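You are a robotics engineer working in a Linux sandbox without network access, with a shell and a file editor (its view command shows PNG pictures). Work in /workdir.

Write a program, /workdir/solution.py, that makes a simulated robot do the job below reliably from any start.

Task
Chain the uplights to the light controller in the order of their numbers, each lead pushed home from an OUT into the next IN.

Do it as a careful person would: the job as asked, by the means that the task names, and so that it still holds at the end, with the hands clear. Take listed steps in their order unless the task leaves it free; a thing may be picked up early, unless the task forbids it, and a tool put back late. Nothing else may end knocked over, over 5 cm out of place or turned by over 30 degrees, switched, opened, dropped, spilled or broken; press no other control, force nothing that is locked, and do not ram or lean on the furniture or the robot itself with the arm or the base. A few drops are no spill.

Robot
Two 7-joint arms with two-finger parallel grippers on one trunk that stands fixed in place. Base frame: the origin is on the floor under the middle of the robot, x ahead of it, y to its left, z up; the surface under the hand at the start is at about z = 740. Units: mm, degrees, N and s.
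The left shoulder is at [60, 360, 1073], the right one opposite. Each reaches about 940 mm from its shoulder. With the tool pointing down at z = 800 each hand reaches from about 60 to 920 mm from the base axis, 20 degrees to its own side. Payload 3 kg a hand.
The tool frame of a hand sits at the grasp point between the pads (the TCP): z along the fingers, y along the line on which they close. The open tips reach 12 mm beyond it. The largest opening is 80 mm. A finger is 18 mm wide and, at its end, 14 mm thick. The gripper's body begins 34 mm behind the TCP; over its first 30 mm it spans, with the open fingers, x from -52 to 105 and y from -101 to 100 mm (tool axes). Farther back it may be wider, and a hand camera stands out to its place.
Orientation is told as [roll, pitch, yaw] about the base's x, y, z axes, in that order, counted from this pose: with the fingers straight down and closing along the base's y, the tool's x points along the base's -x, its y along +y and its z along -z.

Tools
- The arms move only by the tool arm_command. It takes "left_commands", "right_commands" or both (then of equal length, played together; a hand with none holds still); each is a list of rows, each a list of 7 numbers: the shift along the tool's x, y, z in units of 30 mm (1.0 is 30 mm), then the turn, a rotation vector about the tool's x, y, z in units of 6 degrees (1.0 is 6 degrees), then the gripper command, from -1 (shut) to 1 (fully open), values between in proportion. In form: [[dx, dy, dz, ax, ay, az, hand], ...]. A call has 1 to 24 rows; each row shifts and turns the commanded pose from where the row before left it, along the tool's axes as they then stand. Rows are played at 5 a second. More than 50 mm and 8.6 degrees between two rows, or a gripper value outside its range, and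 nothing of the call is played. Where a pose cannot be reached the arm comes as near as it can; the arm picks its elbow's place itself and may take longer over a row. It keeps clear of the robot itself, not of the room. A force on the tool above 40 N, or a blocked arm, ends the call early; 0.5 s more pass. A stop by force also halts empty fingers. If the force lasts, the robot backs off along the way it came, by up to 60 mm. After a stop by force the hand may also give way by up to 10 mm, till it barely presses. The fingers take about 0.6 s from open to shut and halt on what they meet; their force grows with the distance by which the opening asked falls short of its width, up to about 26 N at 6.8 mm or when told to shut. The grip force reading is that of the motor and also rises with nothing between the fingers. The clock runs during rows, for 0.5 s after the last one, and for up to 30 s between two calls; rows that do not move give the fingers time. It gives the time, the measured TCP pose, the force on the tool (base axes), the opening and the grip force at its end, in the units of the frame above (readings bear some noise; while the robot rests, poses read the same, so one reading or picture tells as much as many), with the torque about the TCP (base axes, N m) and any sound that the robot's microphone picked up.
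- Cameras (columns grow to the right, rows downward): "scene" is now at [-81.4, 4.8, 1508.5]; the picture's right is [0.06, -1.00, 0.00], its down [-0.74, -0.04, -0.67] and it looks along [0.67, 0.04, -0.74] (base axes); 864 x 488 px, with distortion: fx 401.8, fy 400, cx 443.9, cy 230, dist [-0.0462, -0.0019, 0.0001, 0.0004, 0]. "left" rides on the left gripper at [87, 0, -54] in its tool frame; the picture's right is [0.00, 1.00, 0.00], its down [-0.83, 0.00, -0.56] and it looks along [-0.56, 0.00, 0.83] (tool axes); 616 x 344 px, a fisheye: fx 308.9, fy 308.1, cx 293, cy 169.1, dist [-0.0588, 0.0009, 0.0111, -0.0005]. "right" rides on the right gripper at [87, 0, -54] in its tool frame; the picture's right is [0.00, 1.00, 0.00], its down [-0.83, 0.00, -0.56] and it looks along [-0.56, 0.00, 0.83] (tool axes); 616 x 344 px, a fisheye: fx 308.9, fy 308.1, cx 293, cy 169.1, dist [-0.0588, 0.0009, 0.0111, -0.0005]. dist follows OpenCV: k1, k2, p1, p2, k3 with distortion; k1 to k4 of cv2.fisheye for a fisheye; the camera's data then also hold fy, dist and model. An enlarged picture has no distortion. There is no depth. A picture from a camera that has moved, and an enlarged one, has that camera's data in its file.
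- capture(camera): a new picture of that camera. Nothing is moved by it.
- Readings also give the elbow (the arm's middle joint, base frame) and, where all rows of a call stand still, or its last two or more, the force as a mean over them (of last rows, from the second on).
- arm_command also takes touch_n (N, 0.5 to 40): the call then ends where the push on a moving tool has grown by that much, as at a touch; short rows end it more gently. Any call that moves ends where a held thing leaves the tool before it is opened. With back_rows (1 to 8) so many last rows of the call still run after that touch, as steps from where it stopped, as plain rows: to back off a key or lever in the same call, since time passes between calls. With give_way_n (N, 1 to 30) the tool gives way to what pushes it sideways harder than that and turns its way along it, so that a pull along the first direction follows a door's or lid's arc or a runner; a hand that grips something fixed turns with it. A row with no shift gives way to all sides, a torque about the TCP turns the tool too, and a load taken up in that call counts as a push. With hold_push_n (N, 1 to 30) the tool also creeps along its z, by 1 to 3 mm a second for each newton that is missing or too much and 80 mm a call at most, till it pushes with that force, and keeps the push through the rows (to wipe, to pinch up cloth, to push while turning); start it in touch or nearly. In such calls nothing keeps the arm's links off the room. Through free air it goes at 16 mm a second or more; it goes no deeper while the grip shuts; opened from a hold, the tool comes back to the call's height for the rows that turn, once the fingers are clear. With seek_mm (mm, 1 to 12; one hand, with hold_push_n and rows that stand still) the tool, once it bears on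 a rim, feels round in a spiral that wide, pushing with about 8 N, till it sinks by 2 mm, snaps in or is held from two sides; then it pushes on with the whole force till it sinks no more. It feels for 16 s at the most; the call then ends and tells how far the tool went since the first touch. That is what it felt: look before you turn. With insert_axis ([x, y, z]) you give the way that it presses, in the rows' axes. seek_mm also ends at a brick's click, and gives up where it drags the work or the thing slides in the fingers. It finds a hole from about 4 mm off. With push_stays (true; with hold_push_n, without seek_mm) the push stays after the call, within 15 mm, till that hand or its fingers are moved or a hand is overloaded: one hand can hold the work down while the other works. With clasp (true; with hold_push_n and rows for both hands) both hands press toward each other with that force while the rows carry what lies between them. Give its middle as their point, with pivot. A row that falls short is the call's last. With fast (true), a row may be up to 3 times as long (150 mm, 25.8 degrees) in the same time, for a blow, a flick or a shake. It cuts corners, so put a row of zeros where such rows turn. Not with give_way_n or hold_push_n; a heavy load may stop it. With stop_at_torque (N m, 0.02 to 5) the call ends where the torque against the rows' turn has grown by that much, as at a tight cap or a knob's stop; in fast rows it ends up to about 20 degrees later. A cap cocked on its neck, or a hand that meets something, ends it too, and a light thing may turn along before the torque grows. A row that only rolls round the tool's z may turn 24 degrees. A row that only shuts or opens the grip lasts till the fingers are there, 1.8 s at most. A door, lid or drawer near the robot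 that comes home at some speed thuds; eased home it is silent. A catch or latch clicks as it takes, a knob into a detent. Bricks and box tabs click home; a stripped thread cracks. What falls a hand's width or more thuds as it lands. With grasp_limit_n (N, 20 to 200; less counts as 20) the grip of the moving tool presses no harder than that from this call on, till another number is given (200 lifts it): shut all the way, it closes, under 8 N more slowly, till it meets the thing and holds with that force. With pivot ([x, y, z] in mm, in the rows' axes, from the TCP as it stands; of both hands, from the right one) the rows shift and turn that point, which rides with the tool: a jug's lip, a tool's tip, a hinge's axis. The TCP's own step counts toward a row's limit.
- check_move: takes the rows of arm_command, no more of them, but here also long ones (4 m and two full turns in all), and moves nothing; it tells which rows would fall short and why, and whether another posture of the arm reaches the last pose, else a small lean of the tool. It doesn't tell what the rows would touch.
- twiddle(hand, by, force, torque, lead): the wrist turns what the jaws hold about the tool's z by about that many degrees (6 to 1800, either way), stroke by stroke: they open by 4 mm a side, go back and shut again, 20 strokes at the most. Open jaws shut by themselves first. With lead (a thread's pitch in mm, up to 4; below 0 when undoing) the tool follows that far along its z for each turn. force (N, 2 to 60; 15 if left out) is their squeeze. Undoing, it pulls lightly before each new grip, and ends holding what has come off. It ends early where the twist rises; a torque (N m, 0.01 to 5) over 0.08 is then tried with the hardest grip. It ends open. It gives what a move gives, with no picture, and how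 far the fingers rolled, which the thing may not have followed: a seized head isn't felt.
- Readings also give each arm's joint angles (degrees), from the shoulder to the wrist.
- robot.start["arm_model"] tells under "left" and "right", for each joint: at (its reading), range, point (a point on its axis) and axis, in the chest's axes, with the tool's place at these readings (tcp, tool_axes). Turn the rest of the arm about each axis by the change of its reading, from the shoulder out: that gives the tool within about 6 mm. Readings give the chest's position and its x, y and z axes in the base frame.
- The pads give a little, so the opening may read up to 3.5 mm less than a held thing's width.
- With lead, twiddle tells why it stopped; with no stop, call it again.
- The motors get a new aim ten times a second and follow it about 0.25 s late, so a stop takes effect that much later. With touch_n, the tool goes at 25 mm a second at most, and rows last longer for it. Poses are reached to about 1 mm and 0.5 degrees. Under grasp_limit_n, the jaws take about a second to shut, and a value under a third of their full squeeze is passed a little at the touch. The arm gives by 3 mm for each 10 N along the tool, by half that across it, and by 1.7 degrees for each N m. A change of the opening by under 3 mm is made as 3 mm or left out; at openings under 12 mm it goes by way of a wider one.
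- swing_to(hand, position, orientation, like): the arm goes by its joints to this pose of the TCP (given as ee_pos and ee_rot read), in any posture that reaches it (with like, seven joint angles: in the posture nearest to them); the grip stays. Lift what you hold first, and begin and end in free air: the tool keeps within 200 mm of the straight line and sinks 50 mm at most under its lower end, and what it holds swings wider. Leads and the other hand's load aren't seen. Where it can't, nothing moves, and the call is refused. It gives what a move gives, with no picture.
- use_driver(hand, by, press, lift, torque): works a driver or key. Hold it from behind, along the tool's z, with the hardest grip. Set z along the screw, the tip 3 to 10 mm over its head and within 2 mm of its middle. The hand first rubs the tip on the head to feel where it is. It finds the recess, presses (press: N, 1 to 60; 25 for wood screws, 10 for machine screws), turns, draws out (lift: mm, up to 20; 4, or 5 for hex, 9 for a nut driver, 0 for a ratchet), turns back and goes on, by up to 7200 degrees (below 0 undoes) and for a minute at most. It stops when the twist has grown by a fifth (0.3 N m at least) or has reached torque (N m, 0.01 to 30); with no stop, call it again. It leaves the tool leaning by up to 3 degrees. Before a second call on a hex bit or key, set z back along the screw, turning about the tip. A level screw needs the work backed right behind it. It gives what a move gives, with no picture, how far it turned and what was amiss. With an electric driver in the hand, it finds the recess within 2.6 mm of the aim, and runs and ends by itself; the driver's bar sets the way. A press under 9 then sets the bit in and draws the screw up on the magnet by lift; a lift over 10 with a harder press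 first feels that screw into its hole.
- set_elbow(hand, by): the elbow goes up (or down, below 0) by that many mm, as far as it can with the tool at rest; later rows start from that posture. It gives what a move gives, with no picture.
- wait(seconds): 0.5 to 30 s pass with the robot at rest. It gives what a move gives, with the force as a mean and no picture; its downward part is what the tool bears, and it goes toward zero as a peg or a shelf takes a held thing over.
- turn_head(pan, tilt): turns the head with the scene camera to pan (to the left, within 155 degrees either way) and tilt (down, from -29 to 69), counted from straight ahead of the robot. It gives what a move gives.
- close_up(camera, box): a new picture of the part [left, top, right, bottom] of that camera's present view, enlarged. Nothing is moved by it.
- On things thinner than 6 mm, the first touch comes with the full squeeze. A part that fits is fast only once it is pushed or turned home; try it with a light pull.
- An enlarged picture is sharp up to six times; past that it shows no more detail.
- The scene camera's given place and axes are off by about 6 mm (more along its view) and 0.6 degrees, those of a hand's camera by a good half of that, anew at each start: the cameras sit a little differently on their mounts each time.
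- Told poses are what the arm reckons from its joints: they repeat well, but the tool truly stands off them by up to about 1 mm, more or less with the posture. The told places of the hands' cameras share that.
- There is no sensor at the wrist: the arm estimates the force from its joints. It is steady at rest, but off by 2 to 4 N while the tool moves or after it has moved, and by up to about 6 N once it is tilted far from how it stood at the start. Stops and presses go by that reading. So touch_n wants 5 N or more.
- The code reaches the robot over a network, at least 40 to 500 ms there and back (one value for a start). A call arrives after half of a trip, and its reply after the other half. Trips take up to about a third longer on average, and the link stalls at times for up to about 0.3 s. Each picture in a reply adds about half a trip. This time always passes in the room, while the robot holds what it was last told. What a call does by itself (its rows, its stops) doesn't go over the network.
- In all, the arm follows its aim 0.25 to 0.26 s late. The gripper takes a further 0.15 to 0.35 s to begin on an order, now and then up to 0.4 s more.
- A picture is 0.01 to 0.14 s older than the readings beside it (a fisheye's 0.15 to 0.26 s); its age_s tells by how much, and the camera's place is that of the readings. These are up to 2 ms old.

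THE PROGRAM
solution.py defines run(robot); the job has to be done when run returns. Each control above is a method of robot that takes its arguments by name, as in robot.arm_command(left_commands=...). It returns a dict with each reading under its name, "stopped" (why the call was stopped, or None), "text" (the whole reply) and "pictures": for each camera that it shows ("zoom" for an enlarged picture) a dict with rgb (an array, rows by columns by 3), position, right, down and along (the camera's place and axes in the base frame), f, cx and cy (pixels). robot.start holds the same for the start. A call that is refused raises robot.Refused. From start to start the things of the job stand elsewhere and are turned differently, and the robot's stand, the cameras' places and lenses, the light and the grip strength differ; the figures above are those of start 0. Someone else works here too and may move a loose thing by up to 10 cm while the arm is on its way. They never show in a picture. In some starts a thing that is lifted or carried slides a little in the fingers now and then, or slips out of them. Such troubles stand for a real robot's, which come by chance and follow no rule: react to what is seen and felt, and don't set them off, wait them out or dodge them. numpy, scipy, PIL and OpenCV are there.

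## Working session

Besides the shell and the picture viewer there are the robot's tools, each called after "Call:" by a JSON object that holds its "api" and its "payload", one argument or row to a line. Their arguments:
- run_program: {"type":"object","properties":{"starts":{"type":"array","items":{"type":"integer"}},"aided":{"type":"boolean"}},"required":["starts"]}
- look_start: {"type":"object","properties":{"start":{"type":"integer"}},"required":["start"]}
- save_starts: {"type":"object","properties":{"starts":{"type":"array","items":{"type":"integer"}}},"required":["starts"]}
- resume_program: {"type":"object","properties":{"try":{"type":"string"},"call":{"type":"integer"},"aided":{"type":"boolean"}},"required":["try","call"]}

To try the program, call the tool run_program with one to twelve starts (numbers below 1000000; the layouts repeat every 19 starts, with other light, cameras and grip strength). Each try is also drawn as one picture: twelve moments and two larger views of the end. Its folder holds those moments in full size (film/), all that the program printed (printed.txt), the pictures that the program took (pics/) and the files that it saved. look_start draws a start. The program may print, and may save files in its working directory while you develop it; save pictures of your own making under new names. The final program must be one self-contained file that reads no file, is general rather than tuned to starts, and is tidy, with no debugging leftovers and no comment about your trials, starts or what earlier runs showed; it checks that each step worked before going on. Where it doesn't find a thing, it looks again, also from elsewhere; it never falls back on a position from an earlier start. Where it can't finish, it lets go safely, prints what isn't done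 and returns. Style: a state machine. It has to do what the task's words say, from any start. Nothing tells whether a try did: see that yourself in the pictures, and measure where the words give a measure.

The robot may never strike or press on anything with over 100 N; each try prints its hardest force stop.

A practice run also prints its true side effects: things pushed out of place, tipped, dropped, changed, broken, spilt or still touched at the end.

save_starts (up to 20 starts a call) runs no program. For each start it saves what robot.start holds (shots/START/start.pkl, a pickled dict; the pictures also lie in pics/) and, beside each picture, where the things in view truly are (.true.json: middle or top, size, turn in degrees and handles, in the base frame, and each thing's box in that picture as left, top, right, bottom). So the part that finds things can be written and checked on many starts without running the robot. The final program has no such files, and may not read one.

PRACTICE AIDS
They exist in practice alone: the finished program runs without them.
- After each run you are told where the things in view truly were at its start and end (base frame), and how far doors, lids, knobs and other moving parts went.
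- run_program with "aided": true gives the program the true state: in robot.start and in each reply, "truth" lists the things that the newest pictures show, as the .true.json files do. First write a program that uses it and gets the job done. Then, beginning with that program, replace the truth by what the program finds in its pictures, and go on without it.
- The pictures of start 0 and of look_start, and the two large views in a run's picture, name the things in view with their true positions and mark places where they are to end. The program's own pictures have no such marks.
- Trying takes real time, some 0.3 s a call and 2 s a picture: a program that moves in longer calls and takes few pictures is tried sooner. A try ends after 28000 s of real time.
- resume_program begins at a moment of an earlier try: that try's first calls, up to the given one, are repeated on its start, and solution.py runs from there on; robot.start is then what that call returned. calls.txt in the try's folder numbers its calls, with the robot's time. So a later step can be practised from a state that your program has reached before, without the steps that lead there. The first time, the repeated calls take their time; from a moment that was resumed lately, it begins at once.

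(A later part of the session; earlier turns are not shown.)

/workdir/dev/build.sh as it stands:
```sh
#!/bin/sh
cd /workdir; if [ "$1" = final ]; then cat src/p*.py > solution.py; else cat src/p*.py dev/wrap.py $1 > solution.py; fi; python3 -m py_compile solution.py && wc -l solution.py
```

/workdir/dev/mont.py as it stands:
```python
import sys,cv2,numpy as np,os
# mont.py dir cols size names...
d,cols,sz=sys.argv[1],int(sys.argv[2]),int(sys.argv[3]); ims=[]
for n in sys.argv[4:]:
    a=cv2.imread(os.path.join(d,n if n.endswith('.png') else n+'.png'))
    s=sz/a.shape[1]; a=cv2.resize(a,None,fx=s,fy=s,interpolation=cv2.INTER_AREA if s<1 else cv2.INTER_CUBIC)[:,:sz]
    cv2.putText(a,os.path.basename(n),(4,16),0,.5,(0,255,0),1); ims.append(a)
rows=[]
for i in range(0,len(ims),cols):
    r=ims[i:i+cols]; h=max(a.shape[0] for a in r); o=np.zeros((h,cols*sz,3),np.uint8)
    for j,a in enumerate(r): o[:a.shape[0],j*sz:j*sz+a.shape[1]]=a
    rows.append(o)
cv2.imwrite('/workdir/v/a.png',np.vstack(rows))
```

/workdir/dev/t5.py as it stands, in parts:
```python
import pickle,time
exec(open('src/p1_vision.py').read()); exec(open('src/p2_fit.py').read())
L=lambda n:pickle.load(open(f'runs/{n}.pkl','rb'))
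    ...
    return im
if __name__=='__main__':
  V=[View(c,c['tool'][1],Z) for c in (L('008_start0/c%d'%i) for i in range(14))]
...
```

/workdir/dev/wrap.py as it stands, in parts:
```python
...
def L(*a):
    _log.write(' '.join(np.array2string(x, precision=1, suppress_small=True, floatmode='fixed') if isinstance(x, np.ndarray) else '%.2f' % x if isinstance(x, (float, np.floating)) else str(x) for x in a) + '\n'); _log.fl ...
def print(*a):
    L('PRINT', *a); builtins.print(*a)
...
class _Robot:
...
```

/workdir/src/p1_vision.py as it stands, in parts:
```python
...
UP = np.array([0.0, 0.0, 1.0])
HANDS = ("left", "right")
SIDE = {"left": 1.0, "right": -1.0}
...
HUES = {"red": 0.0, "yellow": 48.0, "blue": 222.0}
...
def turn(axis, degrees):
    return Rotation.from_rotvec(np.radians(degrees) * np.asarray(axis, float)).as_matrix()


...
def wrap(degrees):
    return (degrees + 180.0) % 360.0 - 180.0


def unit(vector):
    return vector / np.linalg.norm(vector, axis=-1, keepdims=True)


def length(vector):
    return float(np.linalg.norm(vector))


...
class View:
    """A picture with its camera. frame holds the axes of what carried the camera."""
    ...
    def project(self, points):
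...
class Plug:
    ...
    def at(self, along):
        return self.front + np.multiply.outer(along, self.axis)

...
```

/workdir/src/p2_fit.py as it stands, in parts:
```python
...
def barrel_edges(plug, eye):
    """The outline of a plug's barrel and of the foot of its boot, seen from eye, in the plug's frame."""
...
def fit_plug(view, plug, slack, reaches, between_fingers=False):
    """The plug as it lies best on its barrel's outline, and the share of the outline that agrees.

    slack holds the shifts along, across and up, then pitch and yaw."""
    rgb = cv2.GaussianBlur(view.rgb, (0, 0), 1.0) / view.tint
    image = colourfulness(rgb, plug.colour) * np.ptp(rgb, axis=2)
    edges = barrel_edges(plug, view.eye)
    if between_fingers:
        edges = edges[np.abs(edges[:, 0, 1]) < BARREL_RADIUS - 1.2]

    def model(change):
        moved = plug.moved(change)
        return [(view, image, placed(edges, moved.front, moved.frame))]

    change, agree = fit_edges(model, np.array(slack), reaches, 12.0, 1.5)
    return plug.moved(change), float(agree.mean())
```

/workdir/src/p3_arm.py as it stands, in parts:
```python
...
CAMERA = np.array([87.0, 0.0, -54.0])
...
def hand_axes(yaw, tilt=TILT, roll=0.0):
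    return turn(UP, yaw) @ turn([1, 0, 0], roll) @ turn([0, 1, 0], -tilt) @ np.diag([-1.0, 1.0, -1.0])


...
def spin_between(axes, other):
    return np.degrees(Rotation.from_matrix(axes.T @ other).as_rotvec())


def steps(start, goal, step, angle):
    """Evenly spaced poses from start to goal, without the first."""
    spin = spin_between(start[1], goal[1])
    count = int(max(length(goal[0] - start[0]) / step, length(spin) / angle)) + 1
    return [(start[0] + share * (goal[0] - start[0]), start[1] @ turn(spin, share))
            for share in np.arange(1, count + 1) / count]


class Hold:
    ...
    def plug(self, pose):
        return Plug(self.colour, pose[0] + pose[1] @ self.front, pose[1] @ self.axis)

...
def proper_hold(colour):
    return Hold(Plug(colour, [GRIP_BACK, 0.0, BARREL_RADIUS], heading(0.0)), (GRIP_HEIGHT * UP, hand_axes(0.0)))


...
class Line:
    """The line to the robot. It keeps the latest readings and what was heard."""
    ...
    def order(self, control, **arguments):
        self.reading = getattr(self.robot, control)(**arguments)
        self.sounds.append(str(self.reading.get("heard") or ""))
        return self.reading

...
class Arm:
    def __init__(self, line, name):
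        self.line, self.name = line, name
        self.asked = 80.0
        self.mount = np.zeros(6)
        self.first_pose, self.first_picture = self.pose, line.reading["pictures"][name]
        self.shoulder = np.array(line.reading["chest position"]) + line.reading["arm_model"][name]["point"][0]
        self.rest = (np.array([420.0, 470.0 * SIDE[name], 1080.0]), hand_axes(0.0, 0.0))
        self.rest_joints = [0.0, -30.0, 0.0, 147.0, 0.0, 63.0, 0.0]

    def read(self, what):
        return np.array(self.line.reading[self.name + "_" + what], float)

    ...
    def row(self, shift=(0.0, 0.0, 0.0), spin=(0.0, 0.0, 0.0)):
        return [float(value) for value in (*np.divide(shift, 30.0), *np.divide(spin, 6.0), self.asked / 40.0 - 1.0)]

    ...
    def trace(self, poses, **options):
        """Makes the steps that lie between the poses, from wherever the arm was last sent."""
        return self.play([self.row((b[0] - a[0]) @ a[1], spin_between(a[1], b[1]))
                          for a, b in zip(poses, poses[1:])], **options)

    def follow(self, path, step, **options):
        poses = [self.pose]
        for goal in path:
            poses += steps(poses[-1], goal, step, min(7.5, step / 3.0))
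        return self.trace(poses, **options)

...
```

View /workdir/v/a.png

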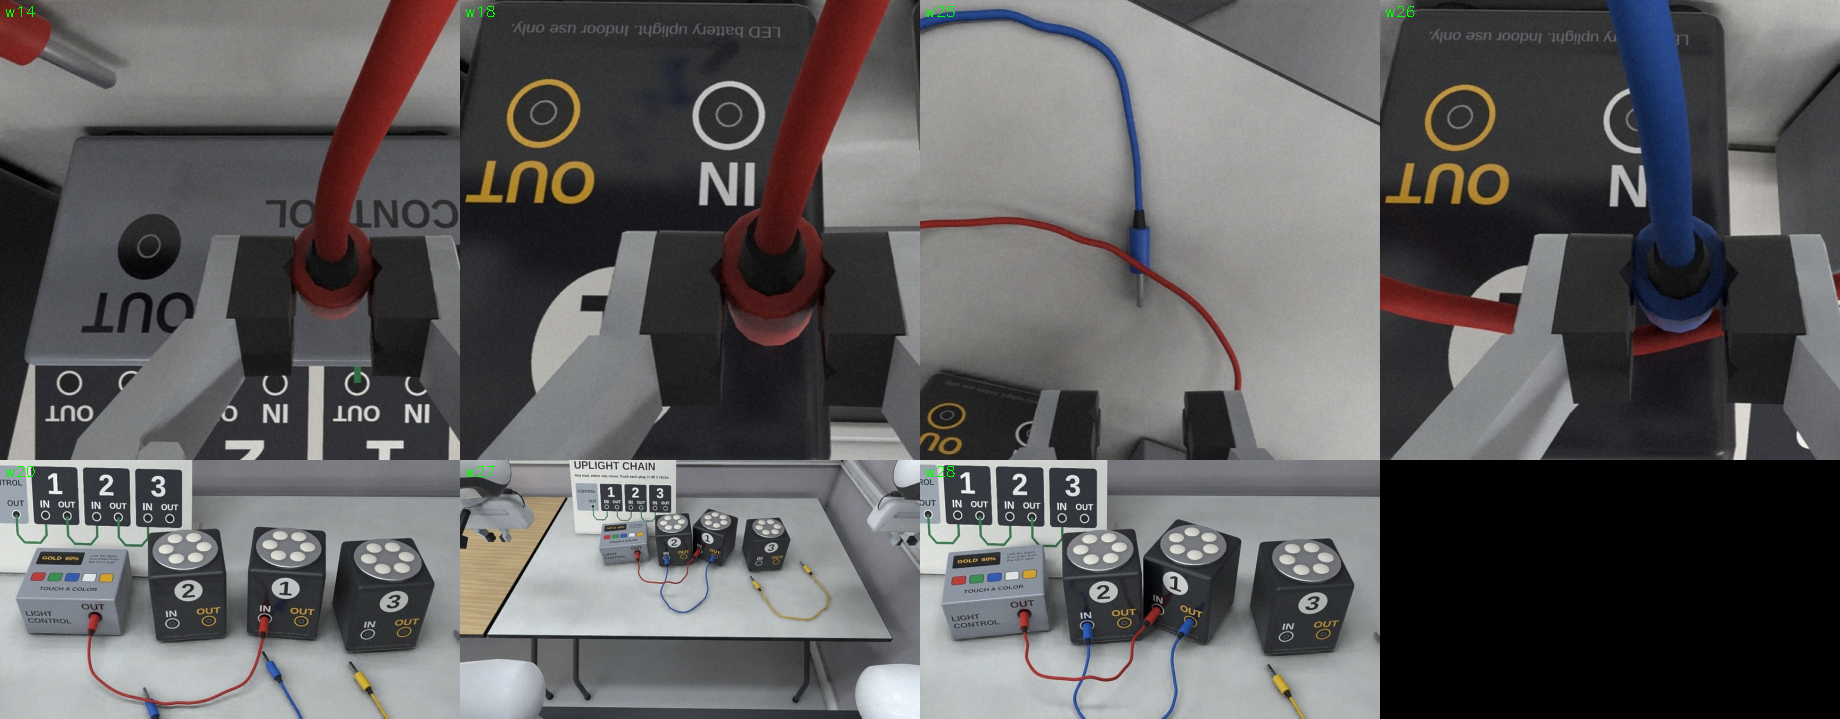

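```bash
cd /workdir
cat > dev/k1.py <<'E'
import pickle,glob
for f in sorted(glob.glob('src/p[1-5]*.py')): exec(open(f).read())
S=pickle.load(open('shots/0/start.pkl','rb')); CH=np.array(S['chest position'])
def fk(h,q):
    m=S['arm_model'][h]; R=np.eye(3); t=np.zeros(3); P=[]; A=[]
    for p,a,d in zip(m['point'],m['axis'],np.array(q)-m['at']):
        p=np.array(p); P.append(R@p+t+CH); A.append(R@a); Q=turn(unit(np.array(a)),d); t=t+R@(p-Q@p); R=R@Q
    return R@m['tcp']+t+CH,R@np.array(m['tool_axes']).T,np.array(P),np.array(A)
def swivel(h,P):
    u=unit(P[5]-P[0]); e=P[3]-P[0]; up=unit(UP-u*u[2]); out=np.cross(up,u)*SIDE[h]
    return np.degrees(np.arctan2(e@out,e@up))
def ik(h,pose,sw,q0):
    def r(q):
        p,R,P,_=fk(h,q); return np.r_[p-pose[0],3*spin_between(R,pose[1]),wrap(swivel(h,P)-sw)]
    s=least_squares(r,q0,max_nfev=60); return s.x,length(s.fun)
if __name__=='__main__':
  for h,q in(('right',[-55,44,52,139,50,-26,-82]),('left',[-31,53,58,123,-111,49,109]),('left',[44,37,-23,116,138,-1,-110]),('left',[56,44,-20,106,-25,21,58]),('right',[54,38,-31,125,-37,-2,76])):
    p,R,P,_=fk(h,q); print(h,p.round(),R[:,2].round(2),'elbow',P[3].round(),'wrist',P[5].round(),'sw',round(swivel(h,P)))
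  h='left'
  for x,y,z,yaw,roll in((630,245,799,0,0),(630,-50,799,0,0),(630,120,799,0,40),(630,120,799,0,-40),(800,245,799,0,0),(450,400,756,0,0),(450,100,756,0,0),(550,300,756,40,0),(550,300,756,-40,0),(550,100,860,0,0),(450,300,930,0,0),(600,500,756,0,0)):
    pose=(np.array([x,y,z*1.]),hand_axes(yaw,28,roll)); q=np.array([-30,50,58,123,-111,49,109.]); out={}
    for sw in(60,75,90):
        q,e=ik(h,pose,sw,q); out[sw]=(q,e)
    q=out[60][0]
    for sw in(45,30):
        q,e=ik(h,pose,sw,q); out[sw]=(q,e)
    print((x,y,z,yaw,roll),' '.join('%d:%s%s'%(k,str(out[k][0].round().astype(int).tolist()).replace(' ',''),'!' if out[k][1]>1 else '') for k in (30,45,60,75)))
E
python3 dev/k1.py; python3 -c "
import pickle; s=pickle.load(open('/workdir/shots/0/start.pkl','rb')); print(s['arm_model']['right']['range'],s['arm_model']['right']['axis'])"
```

```text
right [ 571. -438.  785.] [ 0.46  0.08 -0.88] elbow [ 260. -532. 1265.] wrist [ 449. -370.  961.] sw 35
left [594. 106. 798.] [ 0.52  0.06 -0.85] elbow [ 335.  444. 1228.] wrist [500. 180. 989.] sw 43
left [611. 242. 801.] [ 0.52 -0.01 -0.85] elbow [ 263.  209. 1280.] wrist [527. 161. 993.] sw -14
left [607. -33. 789.] [ 0.41  0.14 -0.9 ] elbow [ 237.  148. 1246.] wrist [486.  18. 972.] sw -14
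right [606. -98. 795.] [ 0.47 -0.05 -0.88] elbow [ 241. -182. 1278.] wrist [ 481. -170.  967.] sw -19
(630, 245, 799, 0, 0) 30:[-39,44,45,123,-107,26,91] 45:[-51,55,58,124,-111,37,86] 60:[-59,67,67,126,-116,49,80] 75:[-64,80,73,127,-121,60,74]
(630, -50, 799, 0, 0) 30:[3,53,38,99,-85,40,95] 45:[-7,61,53,99,-96,50,94] 60:[-14,72,64,99,-106,60,92] 75:[-19,83,74,100,-115,70,89]
(630, 120, 799, 0, 40) 30:[-3,49,41,108,-91,74,80] 45:[-14,58,55,108,-101,85,79] 60:[-21,70,66,109,-111,96,77] 75:[-26,82,74,110,-122,106,73]
(630, 120, 799, 0, -40) 30:[-19,47,43,109,-222,4,237] 45:[-36,63,50,106,-150,1,143] 60:[-47,75,58,112,-129,10,109] 75:[-54,87,64,115,-125,21,94]
(800, 245, 799, 0, 0) 30:[-23,58,35,90,-77,25,59] 45:[-32,66,50,89,-89,35,60] 60:[-39,75,62,90,-100,45,59] 75:[-44,86,72,90,-110,54,57]
(450, 400, 756, 0, 0) 30:[-73,39,49,147,-148,22,110] 45:[-88,51,56,150,-141,31,90] 60:[-98,64,60,152,-139,41,76] 75:[-107,77,61,154,-139,50,64]
(450, 100, 756, 0, 0) 30:[-20,40,48,139,-117,40,127] 45:[-33,52,59,141,-120,52,120] 60:[-41,65,65,142,-125,63,113] 75:[-48,79,69,144,-130,74,106]
(550, 300, 756, 40, 0) 30:[-42,41,47,134,-107,45,132] 45:[-54,53,59,135,-112,57,127] 60:[-62,66,66,137,-118,69,122] 75:[-68,79,71,138,-124,80,117]
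(550, 300, 756, -40, 0) 30:[-51,49,39,127,-119,3,53] 45:[-64,59,50,131,-113,15,37] 60:[-74,70,58,133,-113,27,28] 75:[-82,82,63,135,-115,39,21]
(550, 100, 860, 0, 0) 30:[-33,35,60,132,-95,36,100] 45:[-42,48,71,132,-102,49,98] 60:[-47,62,77,133,-108,61,94] 75:[-50,77,82,134,-115,73,90]
(450, 300, 930, 0, 0) 30:[-116,32,111,163,-93,25,77] 45:[-109,46,104,163,-97,39,75] 60:[-105,61,100,164,-101,53,72] 75:[-103,76,97,164,-106,66,69]
(600, 500, 756, 0, 0) 30:[-65,50,39,120,-117,11,72] 45:[-78,60,51,123,-116,22,61] 60:[-87,71,60,125,-118,34,53] 75:[-94,84,66,126,-121,45,45]
[[-164.0, 164.0], [-99.0, 99.0], [-164.0, 164.0], [6.0, 174.0], [-164.0, 164.0], [-33.0, 179.0], [-209.0, 119.0]] [[0.0, 0.0, 1.0], [-0.1018, 0.9948, 0.0], [-0.3407, -0.0348, 0.9395], [-0.1785, 0.9835, -0.0282], [0.9006, 0.1518, -0.4072], [-0.166, 0.9861, 0.0004], [0.0027, 0.0009, -1.0]]
```

```bash
cd /workdir && cat > dev/x.py <<'E'

def run(robot):
    t=time.time(); line=Line(_Robot(robot)); arms=[Arm(line,h) for h in HANDS]; _job[0]=type('J',(),dict(state='',arms=arms))
    k=int(abs(robot.start['left_ee_pos'][0]*10))%2
    rec=[]
    def note(a,tag):
        rec.append((a.name,tag,a.read('joint angles'),a.pose)); L(tag,a.pose[0],a.read('joint angles').round().astype(int).tolist(),'t',line.reading['clock'],'real',time.time()-t)
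    def go(a,tag,p,n=2):
        s=a.pose
        for g in steps(s,p,length(p[0]-s[0])/n+1,length(spin_between(s[1],p[1]))/n+1): a.follow([g],30.); note(a,tag)
    P=lambda x,y,z,yaw=0,roll=0,tilt=28:(np.array([x,y,z*1.]),hand_axes(yaw,tilt,roll))
    for a,like,s in((arms[0],[-55,45,70,135,-105,40,90],1),(arms[1],[70,45,-65,135,100,35,-85],-1)):
        if s<0:
            r=line.order('swing_to',hand='left',position=[420,470,1080],orientation=[0,0,0],like=arms[0].rest_joints); note(arms[0],'park')
        r=line.order('swing_to',hand=a.name,position=[520,330*s,960],orientation=[0,-28,0],like=like); L(r['text'][:300].split('\n')[0]); note(a,'swing')
        go(a,'down',P(500,330*s,800)); go(a,'side',P(500,0,800),3); go(a,'back',P(540,250*s,800),1)
        for i in range(2):
            a.trace([P(540,250*s,800,0,r) for r in (0,6,12,6,0,-6,-12,-6,0,6,12,6,0,-6,-12,-6,0)]); note(a,'twist')
        go(a,'up',P(500,330*s,960),1)
    r=robot.check_move(right_commands=[arms[1].row((0,0,50)),arms[1].row((-600,0,0)),arms[1].row((600,0,0),(0,0,170))]); L({k:v for k,v in r.items() if k!='pictures'})
    pickle.dump(rec,open('rec.pkl','wb')); L('real',time.time()-t)
E
dev/build.sh dev/x.py
```

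```text
1400 solution.py
```

Call:
{"api": "run_program", "payload": {
  "starts": [0,3,9],
  "aided": true
}}

```text
start 0: the program ran to its end; ended at 51 s after 22 calls; force stops 0; side effects: none; picture: runs/018_start0/film.png
truly, at the start (base frame, mm): red lead middle [510.0, 377.0, 743.0]; red plug middle [670.0, 415.0, 747.0], turned -116.0 degrees; red plug middle [577.0, 227.0, 747.0], turned -116.0 degrees; blue lead middle [432.0, -5.0, 743.0]; blue plug middle [507.0, 141.0, 747.0], turned -67.0 degrees; blue plug middle [589.0, -52.0, 747.0], turned -67.0 degrees; yellow lead middle [487.0, -342.0, 743.0]; yellow plug middle [567.0, -198.0, 747.0], turned -69.0 degrees; yellow plug middle [644.0, -393.0, 747.0], turned -69.0 degrees; uplight middle [691.0, -236.0, 819.0], turned -84.0 degrees; uplight middle [713.0, 92.0, 819.0], turned -83.0 degrees; uplight middle [718.0, -78.0, 819.0], turned -96.0 degrees; light controller middle [732.0, 290.0, 785.0], turned -90.0 degrees
truly, at the end (base frame, mm): red lead middle [510.0, 377.0, 743.0]; red plug middle [670.0, 415.0, 747.0], turned -116.0 degrees; red plug middle [577.0, 227.0, 747.0], turned -116.0 degrees; blue lead middle [432.0, -5.0, 743.0]; blue plug middle [507.0, 141.0, 747.0], turned -67.0 degrees; blue plug middle [589.0, -52.0, 747.0], turned -67.0 degrees; yellow lead middle [487.0, -342.0, 743.0]; yellow plug middle [567.0, -198.0, 747.0], turned -69.0 degrees; yellow plug middle [644.0, -393.0, 747.0], turned -69.0 degrees; uplight middle [691.0, -236.0, 819.0], turned -84.0 degrees; uplight middle [718.0, -78.0, 819.0], turned -96.0 degrees

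start 3: the program ran to its end; ended at 56 s after 22 calls; force stops 0; side effects: none; picture: runs/018_start3/film.png
truly, at the start (base frame, mm): red lead middle [544.0, 144.0, 744.0]; red plug middle [671.0, 248.0, 747.0], turned -90.0 degrees; red plug middle [670.0, 38.0, 747.0], turned -91.0 degrees; blue lead middle [536.0, 4.0, 743.0]; blue plug middle [670.0, 100.0, 747.0], turned -94.0 degrees; blue plug middle [655.0, -109.0, 747.0], turned -94.0 degrees; yellow lead middle [532.0, -330.0, 743.0]; yellow plug middle [626.0, -194.0, 747.0], turned -74.0 degrees; yellow plug middle [682.0, -396.0, 747.0], turned -74.0 degrees; uplight middle [809.0, -287.0, 819.0], turned -105.0 degrees
truly, at the end (base frame, mm): red lead middle [544.0, 144.0, 744.0]; red plug middle [671.0, 248.0, 747.0], turned -90.0 degrees; red plug middle [670.0, 38.0, 747.0], turned -91.0 degrees; blue lead middle [536.0, 4.0, 743.0]; blue plug middle [670.0, 100.0, 747.0], turned -94.0 degrees; blue plug middle [655.0, -109.0, 747.0], turned -94.0 degrees; yellow lead middle [532.0, -330.0, 743.0]; yellow plug middle [626.0, -194.0, 747.0], turned -74.0 degrees; yellow plug middle [682.0, -396.0, 747.0], turned -74.0 degrees; uplight middle [809.0, -287.0, 819.0], turned -105.0 degrees; uplight middle [820.0, -122.0, 819.0], turned -98.0 degrees

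start 9: the program ran to its end; ended at 55 s after 22 calls; force stops 0; side effects: none; picture: runs/018_start9/film.png
truly, at the start (base frame, mm): red lead middle [453.0, 320.0, 743.0]; red plug middle [594.0, 405.0, 747.0], turned -99.0 degrees; red plug middle [562.0, 198.0, 747.0], turned -99.0 degrees; blue lead middle [426.0, -5.0, 743.0]; blue plug middle [535.0, 117.0, 747.0], turned -82.0 degrees; blue plug middle [566.0, -90.0, 747.0], turned -82.0 degrees; yellow lead middle [440.0, -256.0, 743.0]; yellow plug middle [583.0, -174.0, 747.0], turned -100.0 degrees; yellow plug middle [547.0, -381.0, 747.0], turned -100.0 degrees; uplight middle [705.0, -221.0, 819.0], turned -90.0 degrees; uplight middle [719.0, 101.0, 819.0], turned -90.0 degrees; uplight middle [741.0, -48.0, 819.0], turned -95.0 degrees; light controller middle [740.0, 290.0, 785.0], turned -91.0 degrees
truly, at the end (base frame, mm): red lead middle [453.0, 320.0, 743.0]; red plug middle [594.0, 405.0, 747.0], turned -99.0 degrees; red plug middle [562.0, 198.0, 747.0], turned -99.0 degrees; blue lead middle [426.0, -5.0, 743.0]; blue plug middle [535.0, 117.0, 747.0], turned -82.0 degrees; blue plug middle [566.0, -90.0, 747.0], turned -82.0 degrees; yellow lead middle [440.0, -256.0, 743.0]; yellow plug middle [583.0, -174.0, 747.0], turned -100.0 degrees; yellow plug middle [547.0, -381.0, 747.0], turned -100.0 degrees; uplight middle [705.0, -221.0, 819.0], turned -90.0 degrees; uplight middle [741.0, -48.0, 819.0], turned -95.0 degrees
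```

```bash
cd /workdir; cut -c1-900 runs/018_start0/log.txt; tail -qn1 runs/018_start*/log.txt
```

```text
clock: 4.0
swing [519.9 330.1 960.2] [-99, 71, 98, 152, -99, 62, 62] t 4.00 real 5.68
down [509.7 329.9 880.1] [-96, 72, 85, 153, -114, 58, 68] t 5.20 real 7.43
down [499.4 330.7 799.7] [-91, 74, 71, 151, -128, 56, 74] t 6.50 real 10.55
side [500.2 220.5 800.2] [-73, 79, 74, 149, -127, 68, 86] t 8.00 real 12.39
side [499.4 110.5 799.5] [-54, 84, 76, 141, -126, 77, 95] t 10.10 real 15.22
side [500.1  -0.5 800.1] [-33, 84, 77, 128, -122, 80, 101] t 11.50 real 17.30
back [539.7 249.5 800.5] [-73, 76, 73, 143, -125, 61, 82] t 14.70 real 22.76
twist [539.6 249.6 800.4] [-73, 76, 73, 143, -125, 61, 82] t 18.50 real 28.05
twist [540.0 249.6 800.2] [-73, 76, 73, 143, -125, 61, 82] t 22.20 real 34.19
up [499.1 329.2 960.3] [-102, 72, 100, 156, -99, 62, 63] t 24.20 real 37.09
park [ 419.9  469.6 1080.3] [-7, -31, -9, 148, -6, 64, -12] t 28.80 real 45.40
clock: 33.0
swing [ 520.0 -330.1  960.3] [108, 70, -97, 152, 96, 57, -53] t 33.00 real 51.84
down [ 510.0 -330.2  879.8] [104, 70, -84, 153, 112, 53, -59] t 34.10 real 54.84
down [ 500.0 -330.3  799.7] [100, 74, -70, 150, 128, 51, -65] t 35.30 real 56.79
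side [ 500.1 -220.3  799.6] [110, 70, -67, 145, 120, 39, -48] t 36.70 real 58.83
side [ 500.8 -109.5  800.1] [114, 69, -65, 136, 108, 31, -29] t 38.10 real 61.11
side [499.8  -0.2 800.3] [116, 71, -64, 125, 92, 30, -7] t 39.50 real 64.64
back [ 539.0 -250.9  798.5] [100, 72, -68, 140, 120, 42, -53] t 41.80 real 68.46
twist [ 539.2 -250.1  799.3] [100, 71, -68, 140, 120, 41, -54] t 45.60 real 73.72
twist [ 539.7 -250.6  798.8] [100, 70, -68, 140, 120, 41, -54] t 49.40 real 80.25
up [ 499.5 -330.0  959.3] [113, 62, -99, 156, 93, 49, -54] t 51.40 real 83.46
{'stopped': None, 'text': 'right hand would fall short: row 2, 3 (row 2: the arm is stretched; short by 147.0 mm and 0.0 degrees; another posture of the arm reaches the last pose)', 'right hand would fall short': 'row 2, 3 (row 2: the arm is stretched; short by 147.0 mm and 0.0 degrees; another posture of the arm reaches the last pose)', 'truth': [{'name': 'red lead', 'centre': [510.0, 377.0, 743.0], 'corners': [[448.0, 334.0, 742.0], [546.0, 242.0, 747.0], [638.0, 431.0, 747.0], [521.0, 459.0, 742.0]], 'top_z': 747.0}, {'name': 'red plug', 'centre': [670.0, 415.0, 747.0], 'size': [15.0, 15.0, 74.0], 'yaw': -116.0, 'tilt': 90, 'foot_top_z': [740.0, 755.0]}, {'name': 'red plug', 'centre': [577.0, 227.0, 747.0], 'size': [15.0, 15.0, 74.0], 'yaw': -116.0, 'tilt': 90, 'foot_top_z': [740.0, 755.0]}, {'name': 'blue lead', 'centre': [432.0, -5.0, 743.0], 'corners': [[381.0, 74.0, 742.0], [442.0
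real 86.36
real 86.36
real 89.32
real 92.40
```

```bash
cd /workdir && python3 -c "
import cv2
a=cv2.imread('runs/017_start0/v1.jpg'); cv2.imwrite('v/a.png',cv2.resize(a,None,fx=1.5,fy=1.5))"; grep -n "242\|241\|243" runs/017_start0/calls.txt | head -5; ls runs/017_start0/film; cat dev/e2.py dev/e3.py | head -40
```

```text
241:241 453.8 s close_up
242:242 458.4 s arm_command
243:243 459.5 s arm_command
00_0s.png
01_23s.png
02_51s.png
03_78s.png
04_101s.png
05_128s.png
06_166s.png
07_208s.png
08_262s.png
09_325s.png
10_405s.png
11_493s.png
def run(robot):
    b=Bot(robot)
    u=unit(23); c=np.array([589,-52,747.5]); R=tilt(23,30)
    g=c-19*u; g[2]=755.5
    b.go('left',[450,350,1050]); b.hand('right',36)
    b.go('right',g-20*u+60*UP,R)
    p=cap(b,'right'); save('a0',p); save('a0z',zoom(b,'right',p,c,200))
    b.go('right',g,R,step=15)
    p=cap(b,'right'); save('a1',p)
    b.hand('right',0)
    print(b.last['text'])
    p=cap(b,'right'); save('a2',p); save('a2z',zoom(b,'right',p,c,150))
    b.go('right',g-40*u+50*UP,R,step=15)
    n=unit(-6); S=np.array([718,-78,790])-62.5*n-31*unit(84)
    R=tilt(-6,30)
    b.go('right',S-90*n+8*UP,R,step=15)
    p=cap(b,'right'); save('a3',p); save('a3z',zoom(b,'right',p,S,150))
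    e,Q=look_pose(S-60*n+[0,260,90],S-60*n)
    b.go('left',e+[0,0,100],Q); b.go('left',e,Q)
    p=cap(b,'left'); save('a4',p); save('a4z',zoom(b,'left',p,S-60*n,150))
    p=cap(b,'scene'); save('a5',p); save('a5z',zoom(b,'scene',p,S-60*n,150))
    print(b.last['truth'])
def run(robot):
    b=Bot(robot); b.grip['right']=-1
    n=unit(-6); l=unit(84); S=np.array([718,-78,790])-62.5*n-31*l
    R=tilt(-6,30); h='right'
    def st(tag,r):
        p,Q=b.pose(h); F=np.array(r['right_ft_force'])
        print(tag,'at %.1f lat %.1f z %.1f'%((S-p)@n,(p-S)@l,p[2]),'F %.1f %.1f %.1f'%(F@n,F@l,F[2]),r['right_opening'],r['right_finger_force'],tr(r,'blue plug',S),tr(r,'uplight',S+62*n),r.get('heard'),(r['stopped'] or '')[:14])
    def push(mm,step,f):
        p,Q=b.pose(h); k=int(round(mm/step))
        b.last=robot.arm_command(right_commands=[[*map(float,Q.T@n*step/30),0,0,0,b.grip[h]]]*k,touch_n=f); return b.last
    for dy,dz in((1.2,0),(-1.2,0),(2.2,0),(-2.2,0),(3.2,0),(0,2.0)):
        for _ in range(2): b.go(h,S-62*n+(8.6+dz)*UP+(dy+.3)*l,R,step=10)
        st('start %s %s'%(dy,dz),b.last)
        st('  in',push(26,1.3,9))
        if dz: break
        p,Q=b.pose(h); b.go(h,p-22*n,Q,step=4)
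    b.hand(h,22); st('open',b.last)
    p,Q=b.pose(h)
```

View /workdir/v/a.png

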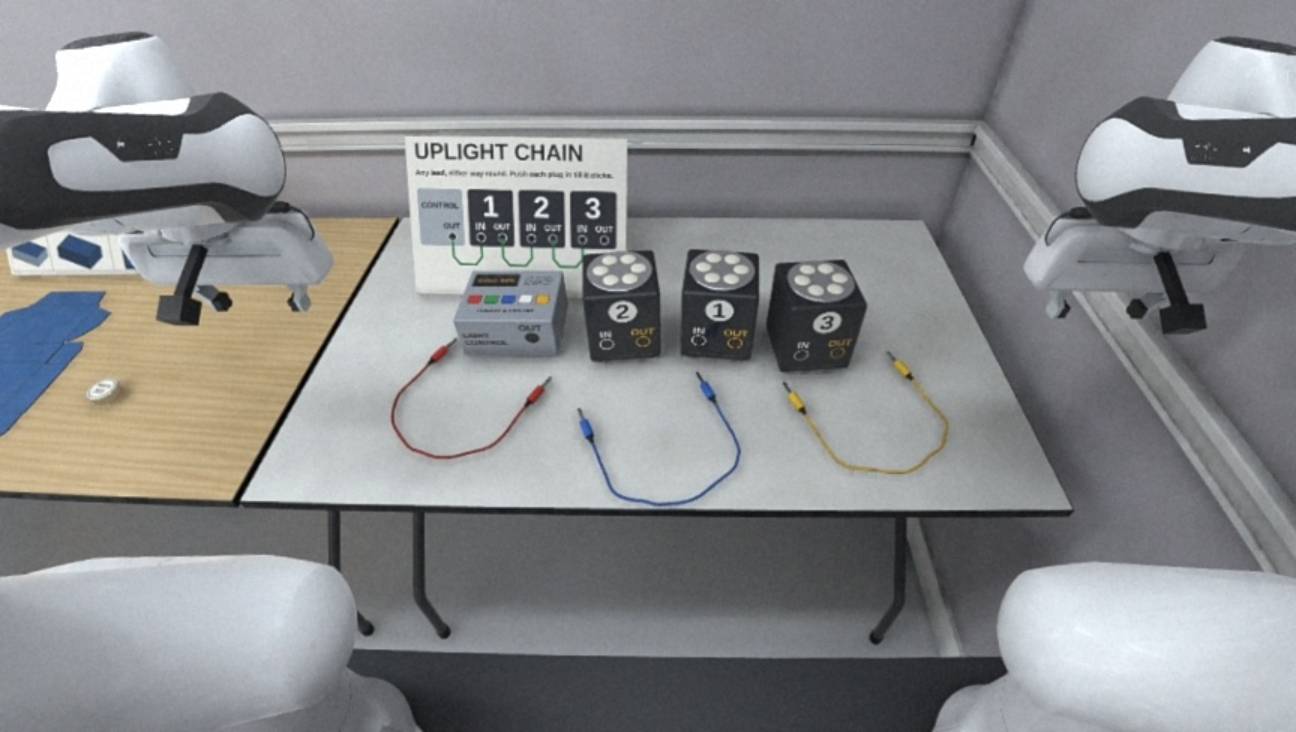

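```bash
cd /workdir && cat > dev/k2.py <<'E'
__name__='x'
exec(open('dev/k1.py').read())
d=pickle.load(open('runs/017_start0/v1.pkl','rb')); v=View(d['picture'],d['frame'],np.array([-5.12, 7.25, 1.12, 0.42, -0.47, -0.44]))
def back(px,z):
    s=least_squares(lambda p:v.project([p[0],p[1],z])-np.array(px)/1.5,[600,-300]); return s.x.round()
print('floor',back((908,540),0),back((938,655),0),'table',back((1072,511),740),back((921,220),740))
for h,tag,q,pose in pickle.load(open('runs/018_start0/rec.pkl','rb')):
    p,R,P,A=fk(h,q); print(h,tag,(p-pose[0]).round(1),'elbow',P[3].round(),'sw',round(swivel(h,P)))
E
python3 dev/k2.py; for i in $(seq 0 18); do python3 - <<E
import cv2
a=cv2.imread('shots/$i/pics/000_scene.png')[200:488,520:864]
cv2.imwrite('v/s$i.png',a)
E
done; python3 dev/mont.py v 7 250 s0 s1 s2 s3 s4 s5 s6 s7 s8 s9 s10 s11 s12 s13 s14 s15 s16 s17 s18
```

```text
floor [ 701. -640.] [ 403. -634.] table [ 360. -576.] [1122. -575.]
left swing [0.4 0.5 0.1] elbow [  95.  665. 1185.] sw 72
left down [-0.1  0.  -0. ] elbow [ 111.  669. 1165.] sw 71
left down [-0.4  0.3 -0.4] elbow [ 132.  673. 1132.] sw 73
left side [-0.1 -0.4  0.2] elbow [ 229.  637. 1109.] sw 77
left side [-0.6  0.7 -0.4] elbow [ 312.  567. 1086.] sw 81
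left side [-0.6  0.2 -0.1] elbow [ 369.  464. 1089.] sw 80
left back [0.2 0.5 0.5] elbow [ 225.  637. 1126.] sw 73
left twist [-0.3 -0.4  0.4] elbow [ 225.  637. 1125.] sw 73
left twist [-0.4 -0.4  0.4] elbow [ 226.  636. 1127.] sw 73
left up [-0.5 -0.1 -0.5] elbow [  77.  666. 1186.] sw 71
left park [-0.  -0.   0.3] elbow [ -36.  363. 1385.] sw 6
right swing [ 0.1  0.4 -0.2] elbow [  49.  -57. 1194.] sw -70
right down [ 0.3 -0.3 -0. ] elbow [  66.  -48. 1171.] sw -70
right down [ 0.  -0.1 -0.4] elbow [  84.  -40. 1132.] sw -72
right side [ 0.   0.1 -0.1] elbow [  28.  -44. 1148.] sw -66
right side [-0.3 -0.5 -0.7] elbow [   3.  -49. 1155.] sw -62
right side [0.5 0.1 0.4] elbow [  -8.  -48. 1141.] sw -62
right back [-0.1 -0.3 -0.4] elbow [  79.  -42. 1143.] sw -67
right twist [ 0.2 -0.  -0.2] elbow [  80.  -43. 1147.] sw -66
right twist [-0.  -0.2 -0.4] elbow [  84.  -44. 1152.] sw -65
right up [0.3 0.2 0.2] elbow [  28.  -77. 1233.] sw -62
```

View /workdir/v/a.png

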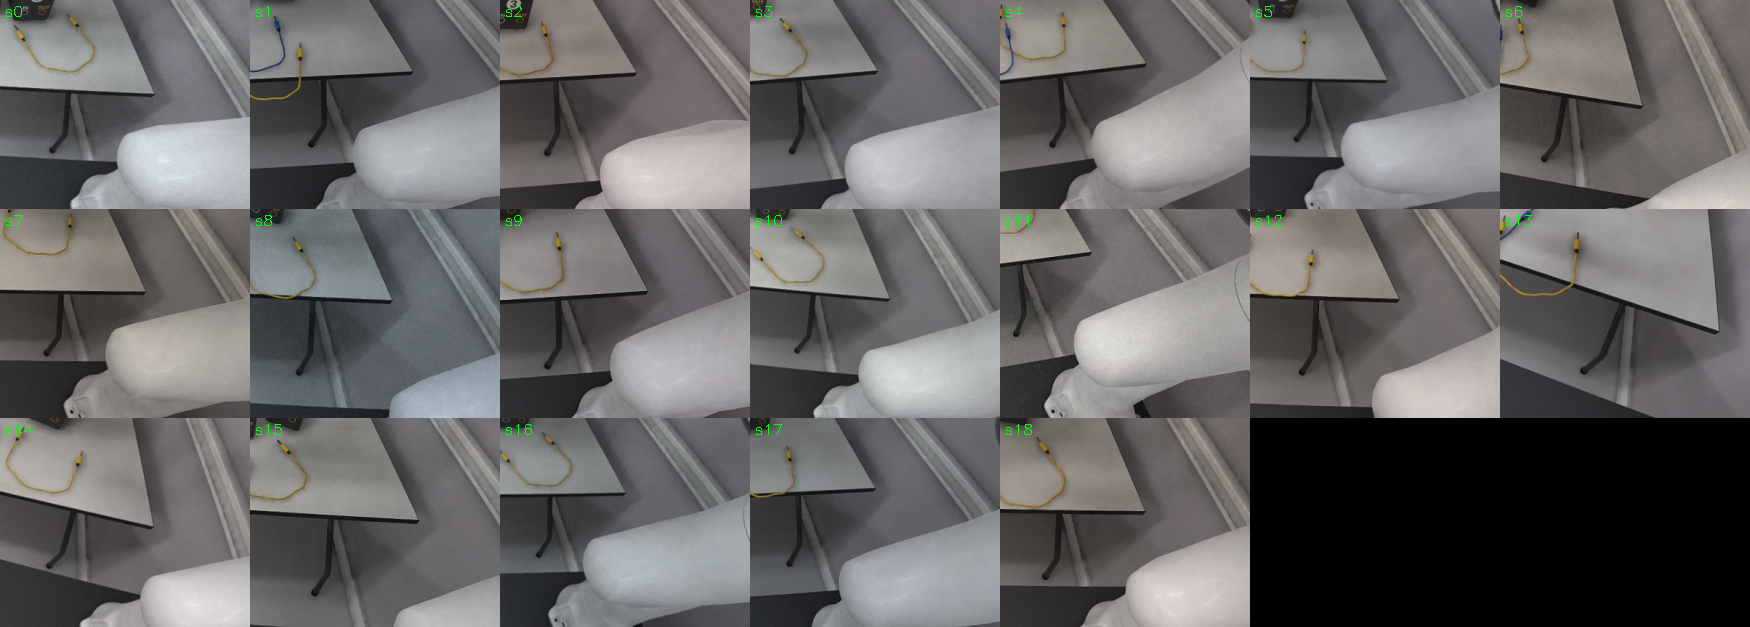

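```bash
cd /workdir
python3 - <<'E'
import pickle,cv2,numpy as np
ims=[]
for n,(u,v) in ((14,(440,365)),(18,(420,370)),(22,(0,0)),(26,(390,375))):
    a=pickle.load(open(f'runs/017_start0/v{n}.pkl','rb'))['picture']['rgb']
    if n==22: u,v=230,375
    c=a[v-110:v+110,u-110:u+110]; ch=np.ptp(cv2.GaussianBlur(c.astype(np.float32),(0,0),1.2),axis=2)
    ims.append(np.vstack([c[:,:,::-1],np.repeat(np.clip(ch*4,0,255).astype(np.uint8)[...,None],3,2)]))
cv2.imwrite('v/a.png',cv2.resize(np.hstack(ims),None,fx=2,fy=2,interpolation=cv2.INTER_CUBIC))
E
```

```text
(no output)
```

View /workdir/v/a.png

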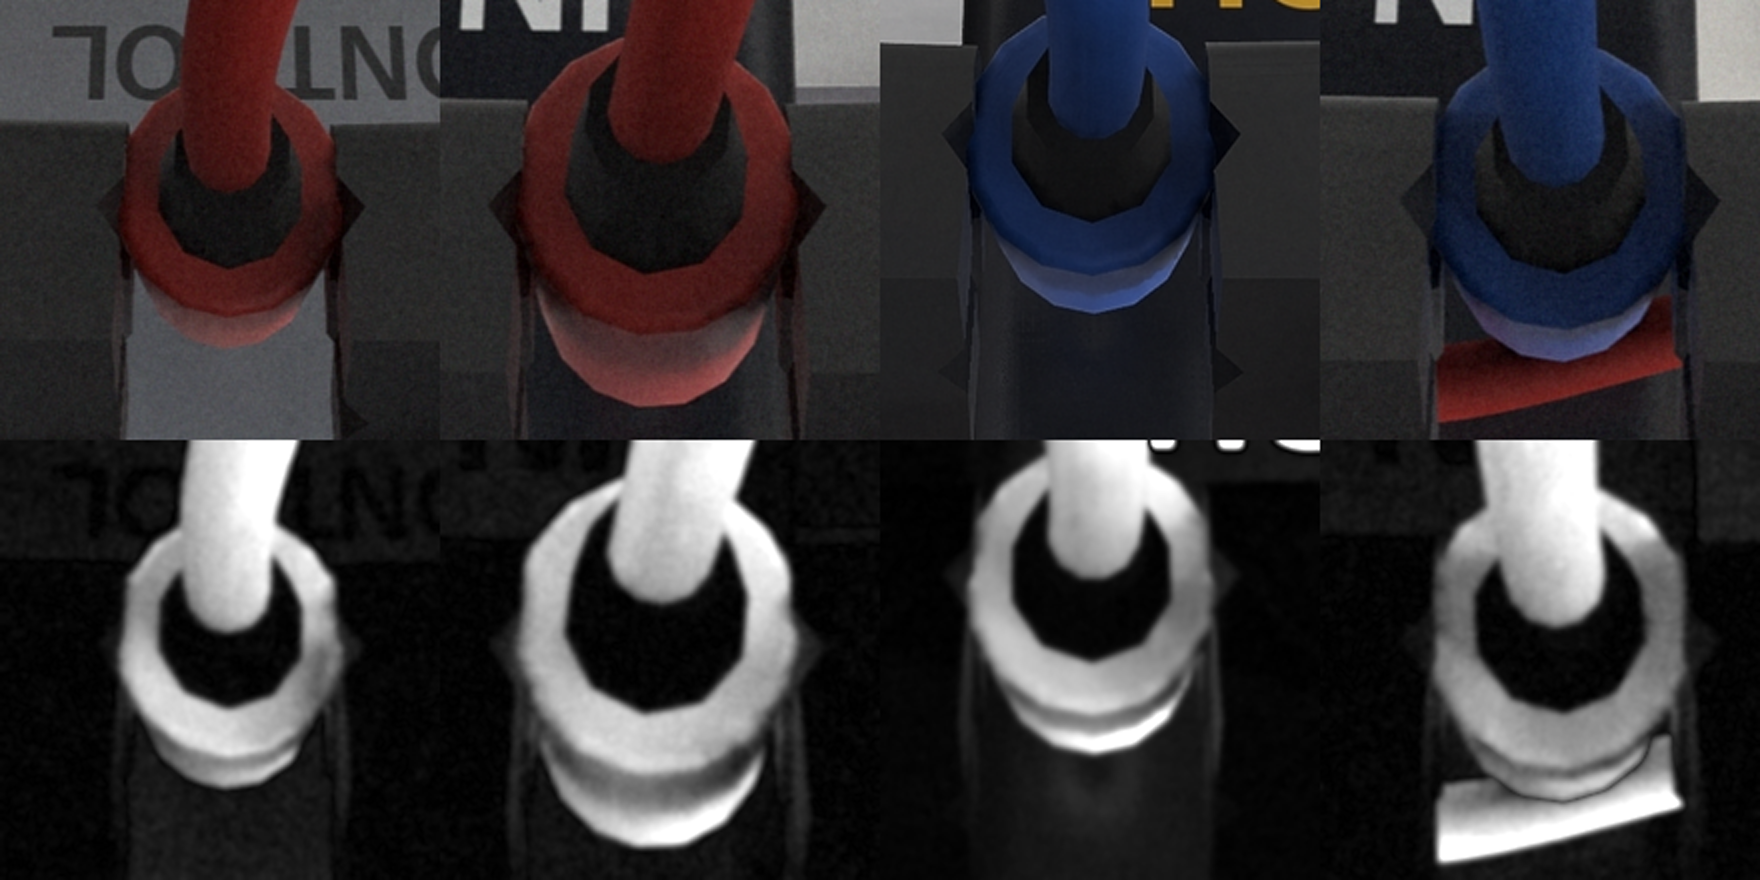

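```bash
cd /workdir && python3 - <<'E'
p=open('src/p2_fit.py').read()
old=p[p.index("    rgb = cv2.GaussianBlur(view.rgb, (0, 0), 1.0) / view.tint"):p.index("    edges = barrel_edges(plug, view.eye)")]
new='''    hue = np.cos(np.radians(HUES[plug.colour] - np.array([0.0, 120.0, 240.0])))
    image = np.maximum(cv2.GaussianBlur(view.rgb, (0, 0), 1.0) / view.tint @ hue, 0.0)
'''
p=p.replace(old,new)
open('src/p2_fit.py','w').write(p)
E
cat > dev/t7.py <<'E'
import pickle,glob,sys,re
for f in sorted(glob.glob('src/p[1-5]*.py')): exec(open(f).read())
for run in sys.argv[1:]:
  lines=open(run+'/log.txt').read().split('\n')
  for i,l in enumerate(lines):
    if l.startswith('== aim'):
        col=re.search(r'\) (\w+) J',l).group(1)
        m=[x for x in lines[i+1:i+4] if x.startswith('   view')]
        if not m: continue
        n=int(m[0].split()[1]); d=pickle.load(open(f'{run}/v{n}.pkl','rb')); v=View(d['picture'],d['frame'],d['mount'])
        R=d['frame']; tcp=np.array(d['picture']['position'])-R@CAMERA
        pr=proper_hold(col).plug((tcp,R))
        q,a=fit_plug(v,pr,(2,2,2,2,.5),(3,1.5,.8),True)
        T=[t for t in d['truth'] or [] if t['name']==col+' plug']
        s=''
        if T: t=min(T,key=lambda t:length(np.array(t['centre'])-q.front)); s='err %s true tilt %d'%(((q.at(-7)-t['centre'])@pr.frame).round(1),t['tilt']-90)
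        print(n,col,'rear moved',((q.at(-32)-pr.at(-32))@pr.frame).round(1),'pitch %.1f share %.2f'%(np.degrees(np.arcsin(q.axis[2])),a),s)
E
python3 dev/t7.py runs/017_start0
```

```text
14 red rear moved [-3.7 -0.4  0.5] pitch -0.0 share 0.88 err [-1.7  0.5 -0.8] true tilt 0
18 red rear moved [-4.8 -0.3  0.2] pitch 3.6 share 0.88 err [-2.3 -0.2  0. ] true tilt 4
22 blue rear moved [-2.3 -0.2 -0.5] pitch -0.2 share 0.88 err [-1.3 -0.5 -1. ] true tilt 0
26 blue rear moved [-2.  -0.3  0.3] pitch -0.1 share 0.84 err [-2.8  0.6 -0.4] true tilt 0
```

```bash
cd /workdir && for v in "7.2 4.4 1.0" "7.3 4.4 1.0" "7.3 4.5 1.0" "7.3 4.5 0.3" "7.35 4.6 1.0"; do set -- $v; echo $v; sed "s/^for run in/BARREL_RADIUS,BOOT_RADIUS,ROUNDING=$1,$2,$3\nfor run in/" dev/t7.py > /tmp/t7.py; python3 /tmp/t7.py runs/017_start0; done
```

```text
7.2 4.4 1.0
14 red rear moved [-3.7 -0.4  0.5] pitch -0.0 share 0.88 err [-1.7  0.5 -0.8] true tilt 0
18 red rear moved [-4.8 -0.3  0.2] pitch 3.6 share 0.88 err [-2.3 -0.2  0. ] true tilt 4
22 blue rear moved [-2.3 -0.2 -0.5] pitch -0.2 share 0.88 err [-1.3 -0.5 -1. ] true tilt 0
26 blue rear moved [-2.  -0.3  0.3] pitch -0.1 share 0.84 err [-2.8  0.6 -0.4] true tilt 0
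7.3 4.4 1.0
14 red rear moved [-3.  -0.3  0.4] pitch -0.2 share 0.88 err [-0.9  0.5 -0.9] true tilt 0
18 red rear moved [-4.1 -0.3  0. ] pitch 3.5 share 0.88 err [-1.5 -0.2 -0.1] true tilt 4
22 blue rear moved [-1.5 -0.2 -0.7] pitch -0.4 share 0.88 err [-0.5 -0.5 -1.1] true tilt 0
26 blue rear moved [-1.2 -0.3  0.1] pitch -0.3 share 0.80 err [-1.9  0.6 -0.6] true tilt 0
7.3 4.5 1.0
14 red rear moved [-2.2 -0.3  0.2] pitch 0.1 share 0.88 err [-0.1  0.5 -1. ] true tilt 0
18 red rear moved [-3.3 -0.3 -0.1] pitch 3.8 share 0.88 err [-0.7 -0.2 -0.2] true tilt 4
22 blue rear moved [-0.7 -0.2 -0.9] pitch -0.1 share 0.88 err [ 0.3 -0.5 -1.2] true tilt 0
26 blue rear moved [-0.4 -0.3 -0.1] pitch -0.0 share 0.82 err [-1.2  0.6 -0.6] true tilt 0
7.3 4.5 0.3
14 red rear moved [-1.5 -0.3  0.1] pitch 0.1 share 0.88 err [ 0.6  0.5 -1.1] true tilt 0
18 red rear moved [-2.3 -0.3 -0.2] pitch 3.8 share 0.88 err [ 0.3 -0.1 -0.2] true tilt 4
22 blue rear moved [ 0.1 -0.2 -1. ] pitch -0.1 share 0.88 err [ 1.1 -0.5 -1.2] true tilt 0
26 blue rear moved [ 0.4 -0.3 -0.1] pitch -0.0 share 0.80 err [-0.4  0.6 -0.7] true tilt 0
7.35 4.6 1.0
14 red rear moved [-1.1 -0.3 -0.1] pitch 0.3 share 0.88 err [ 1.   0.5 -1.1] true tilt 0
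18 red rear moved [-2.1 -0.3 -0.4] pitch 4.0 share 0.88 err [ 0.4 -0.1 -0.3] true tilt 4
22 blue rear moved [ 0.6 -0.2 -1.2] pitch 0.1 share 0.88 err [ 1.5 -0.5 -1.3] true tilt 0
26 blue rear moved [ 0.8 -0.3 -0.3] pitch 0.2 share 0.82 err [ 0.   0.6 -0.7] true tilt 0
```

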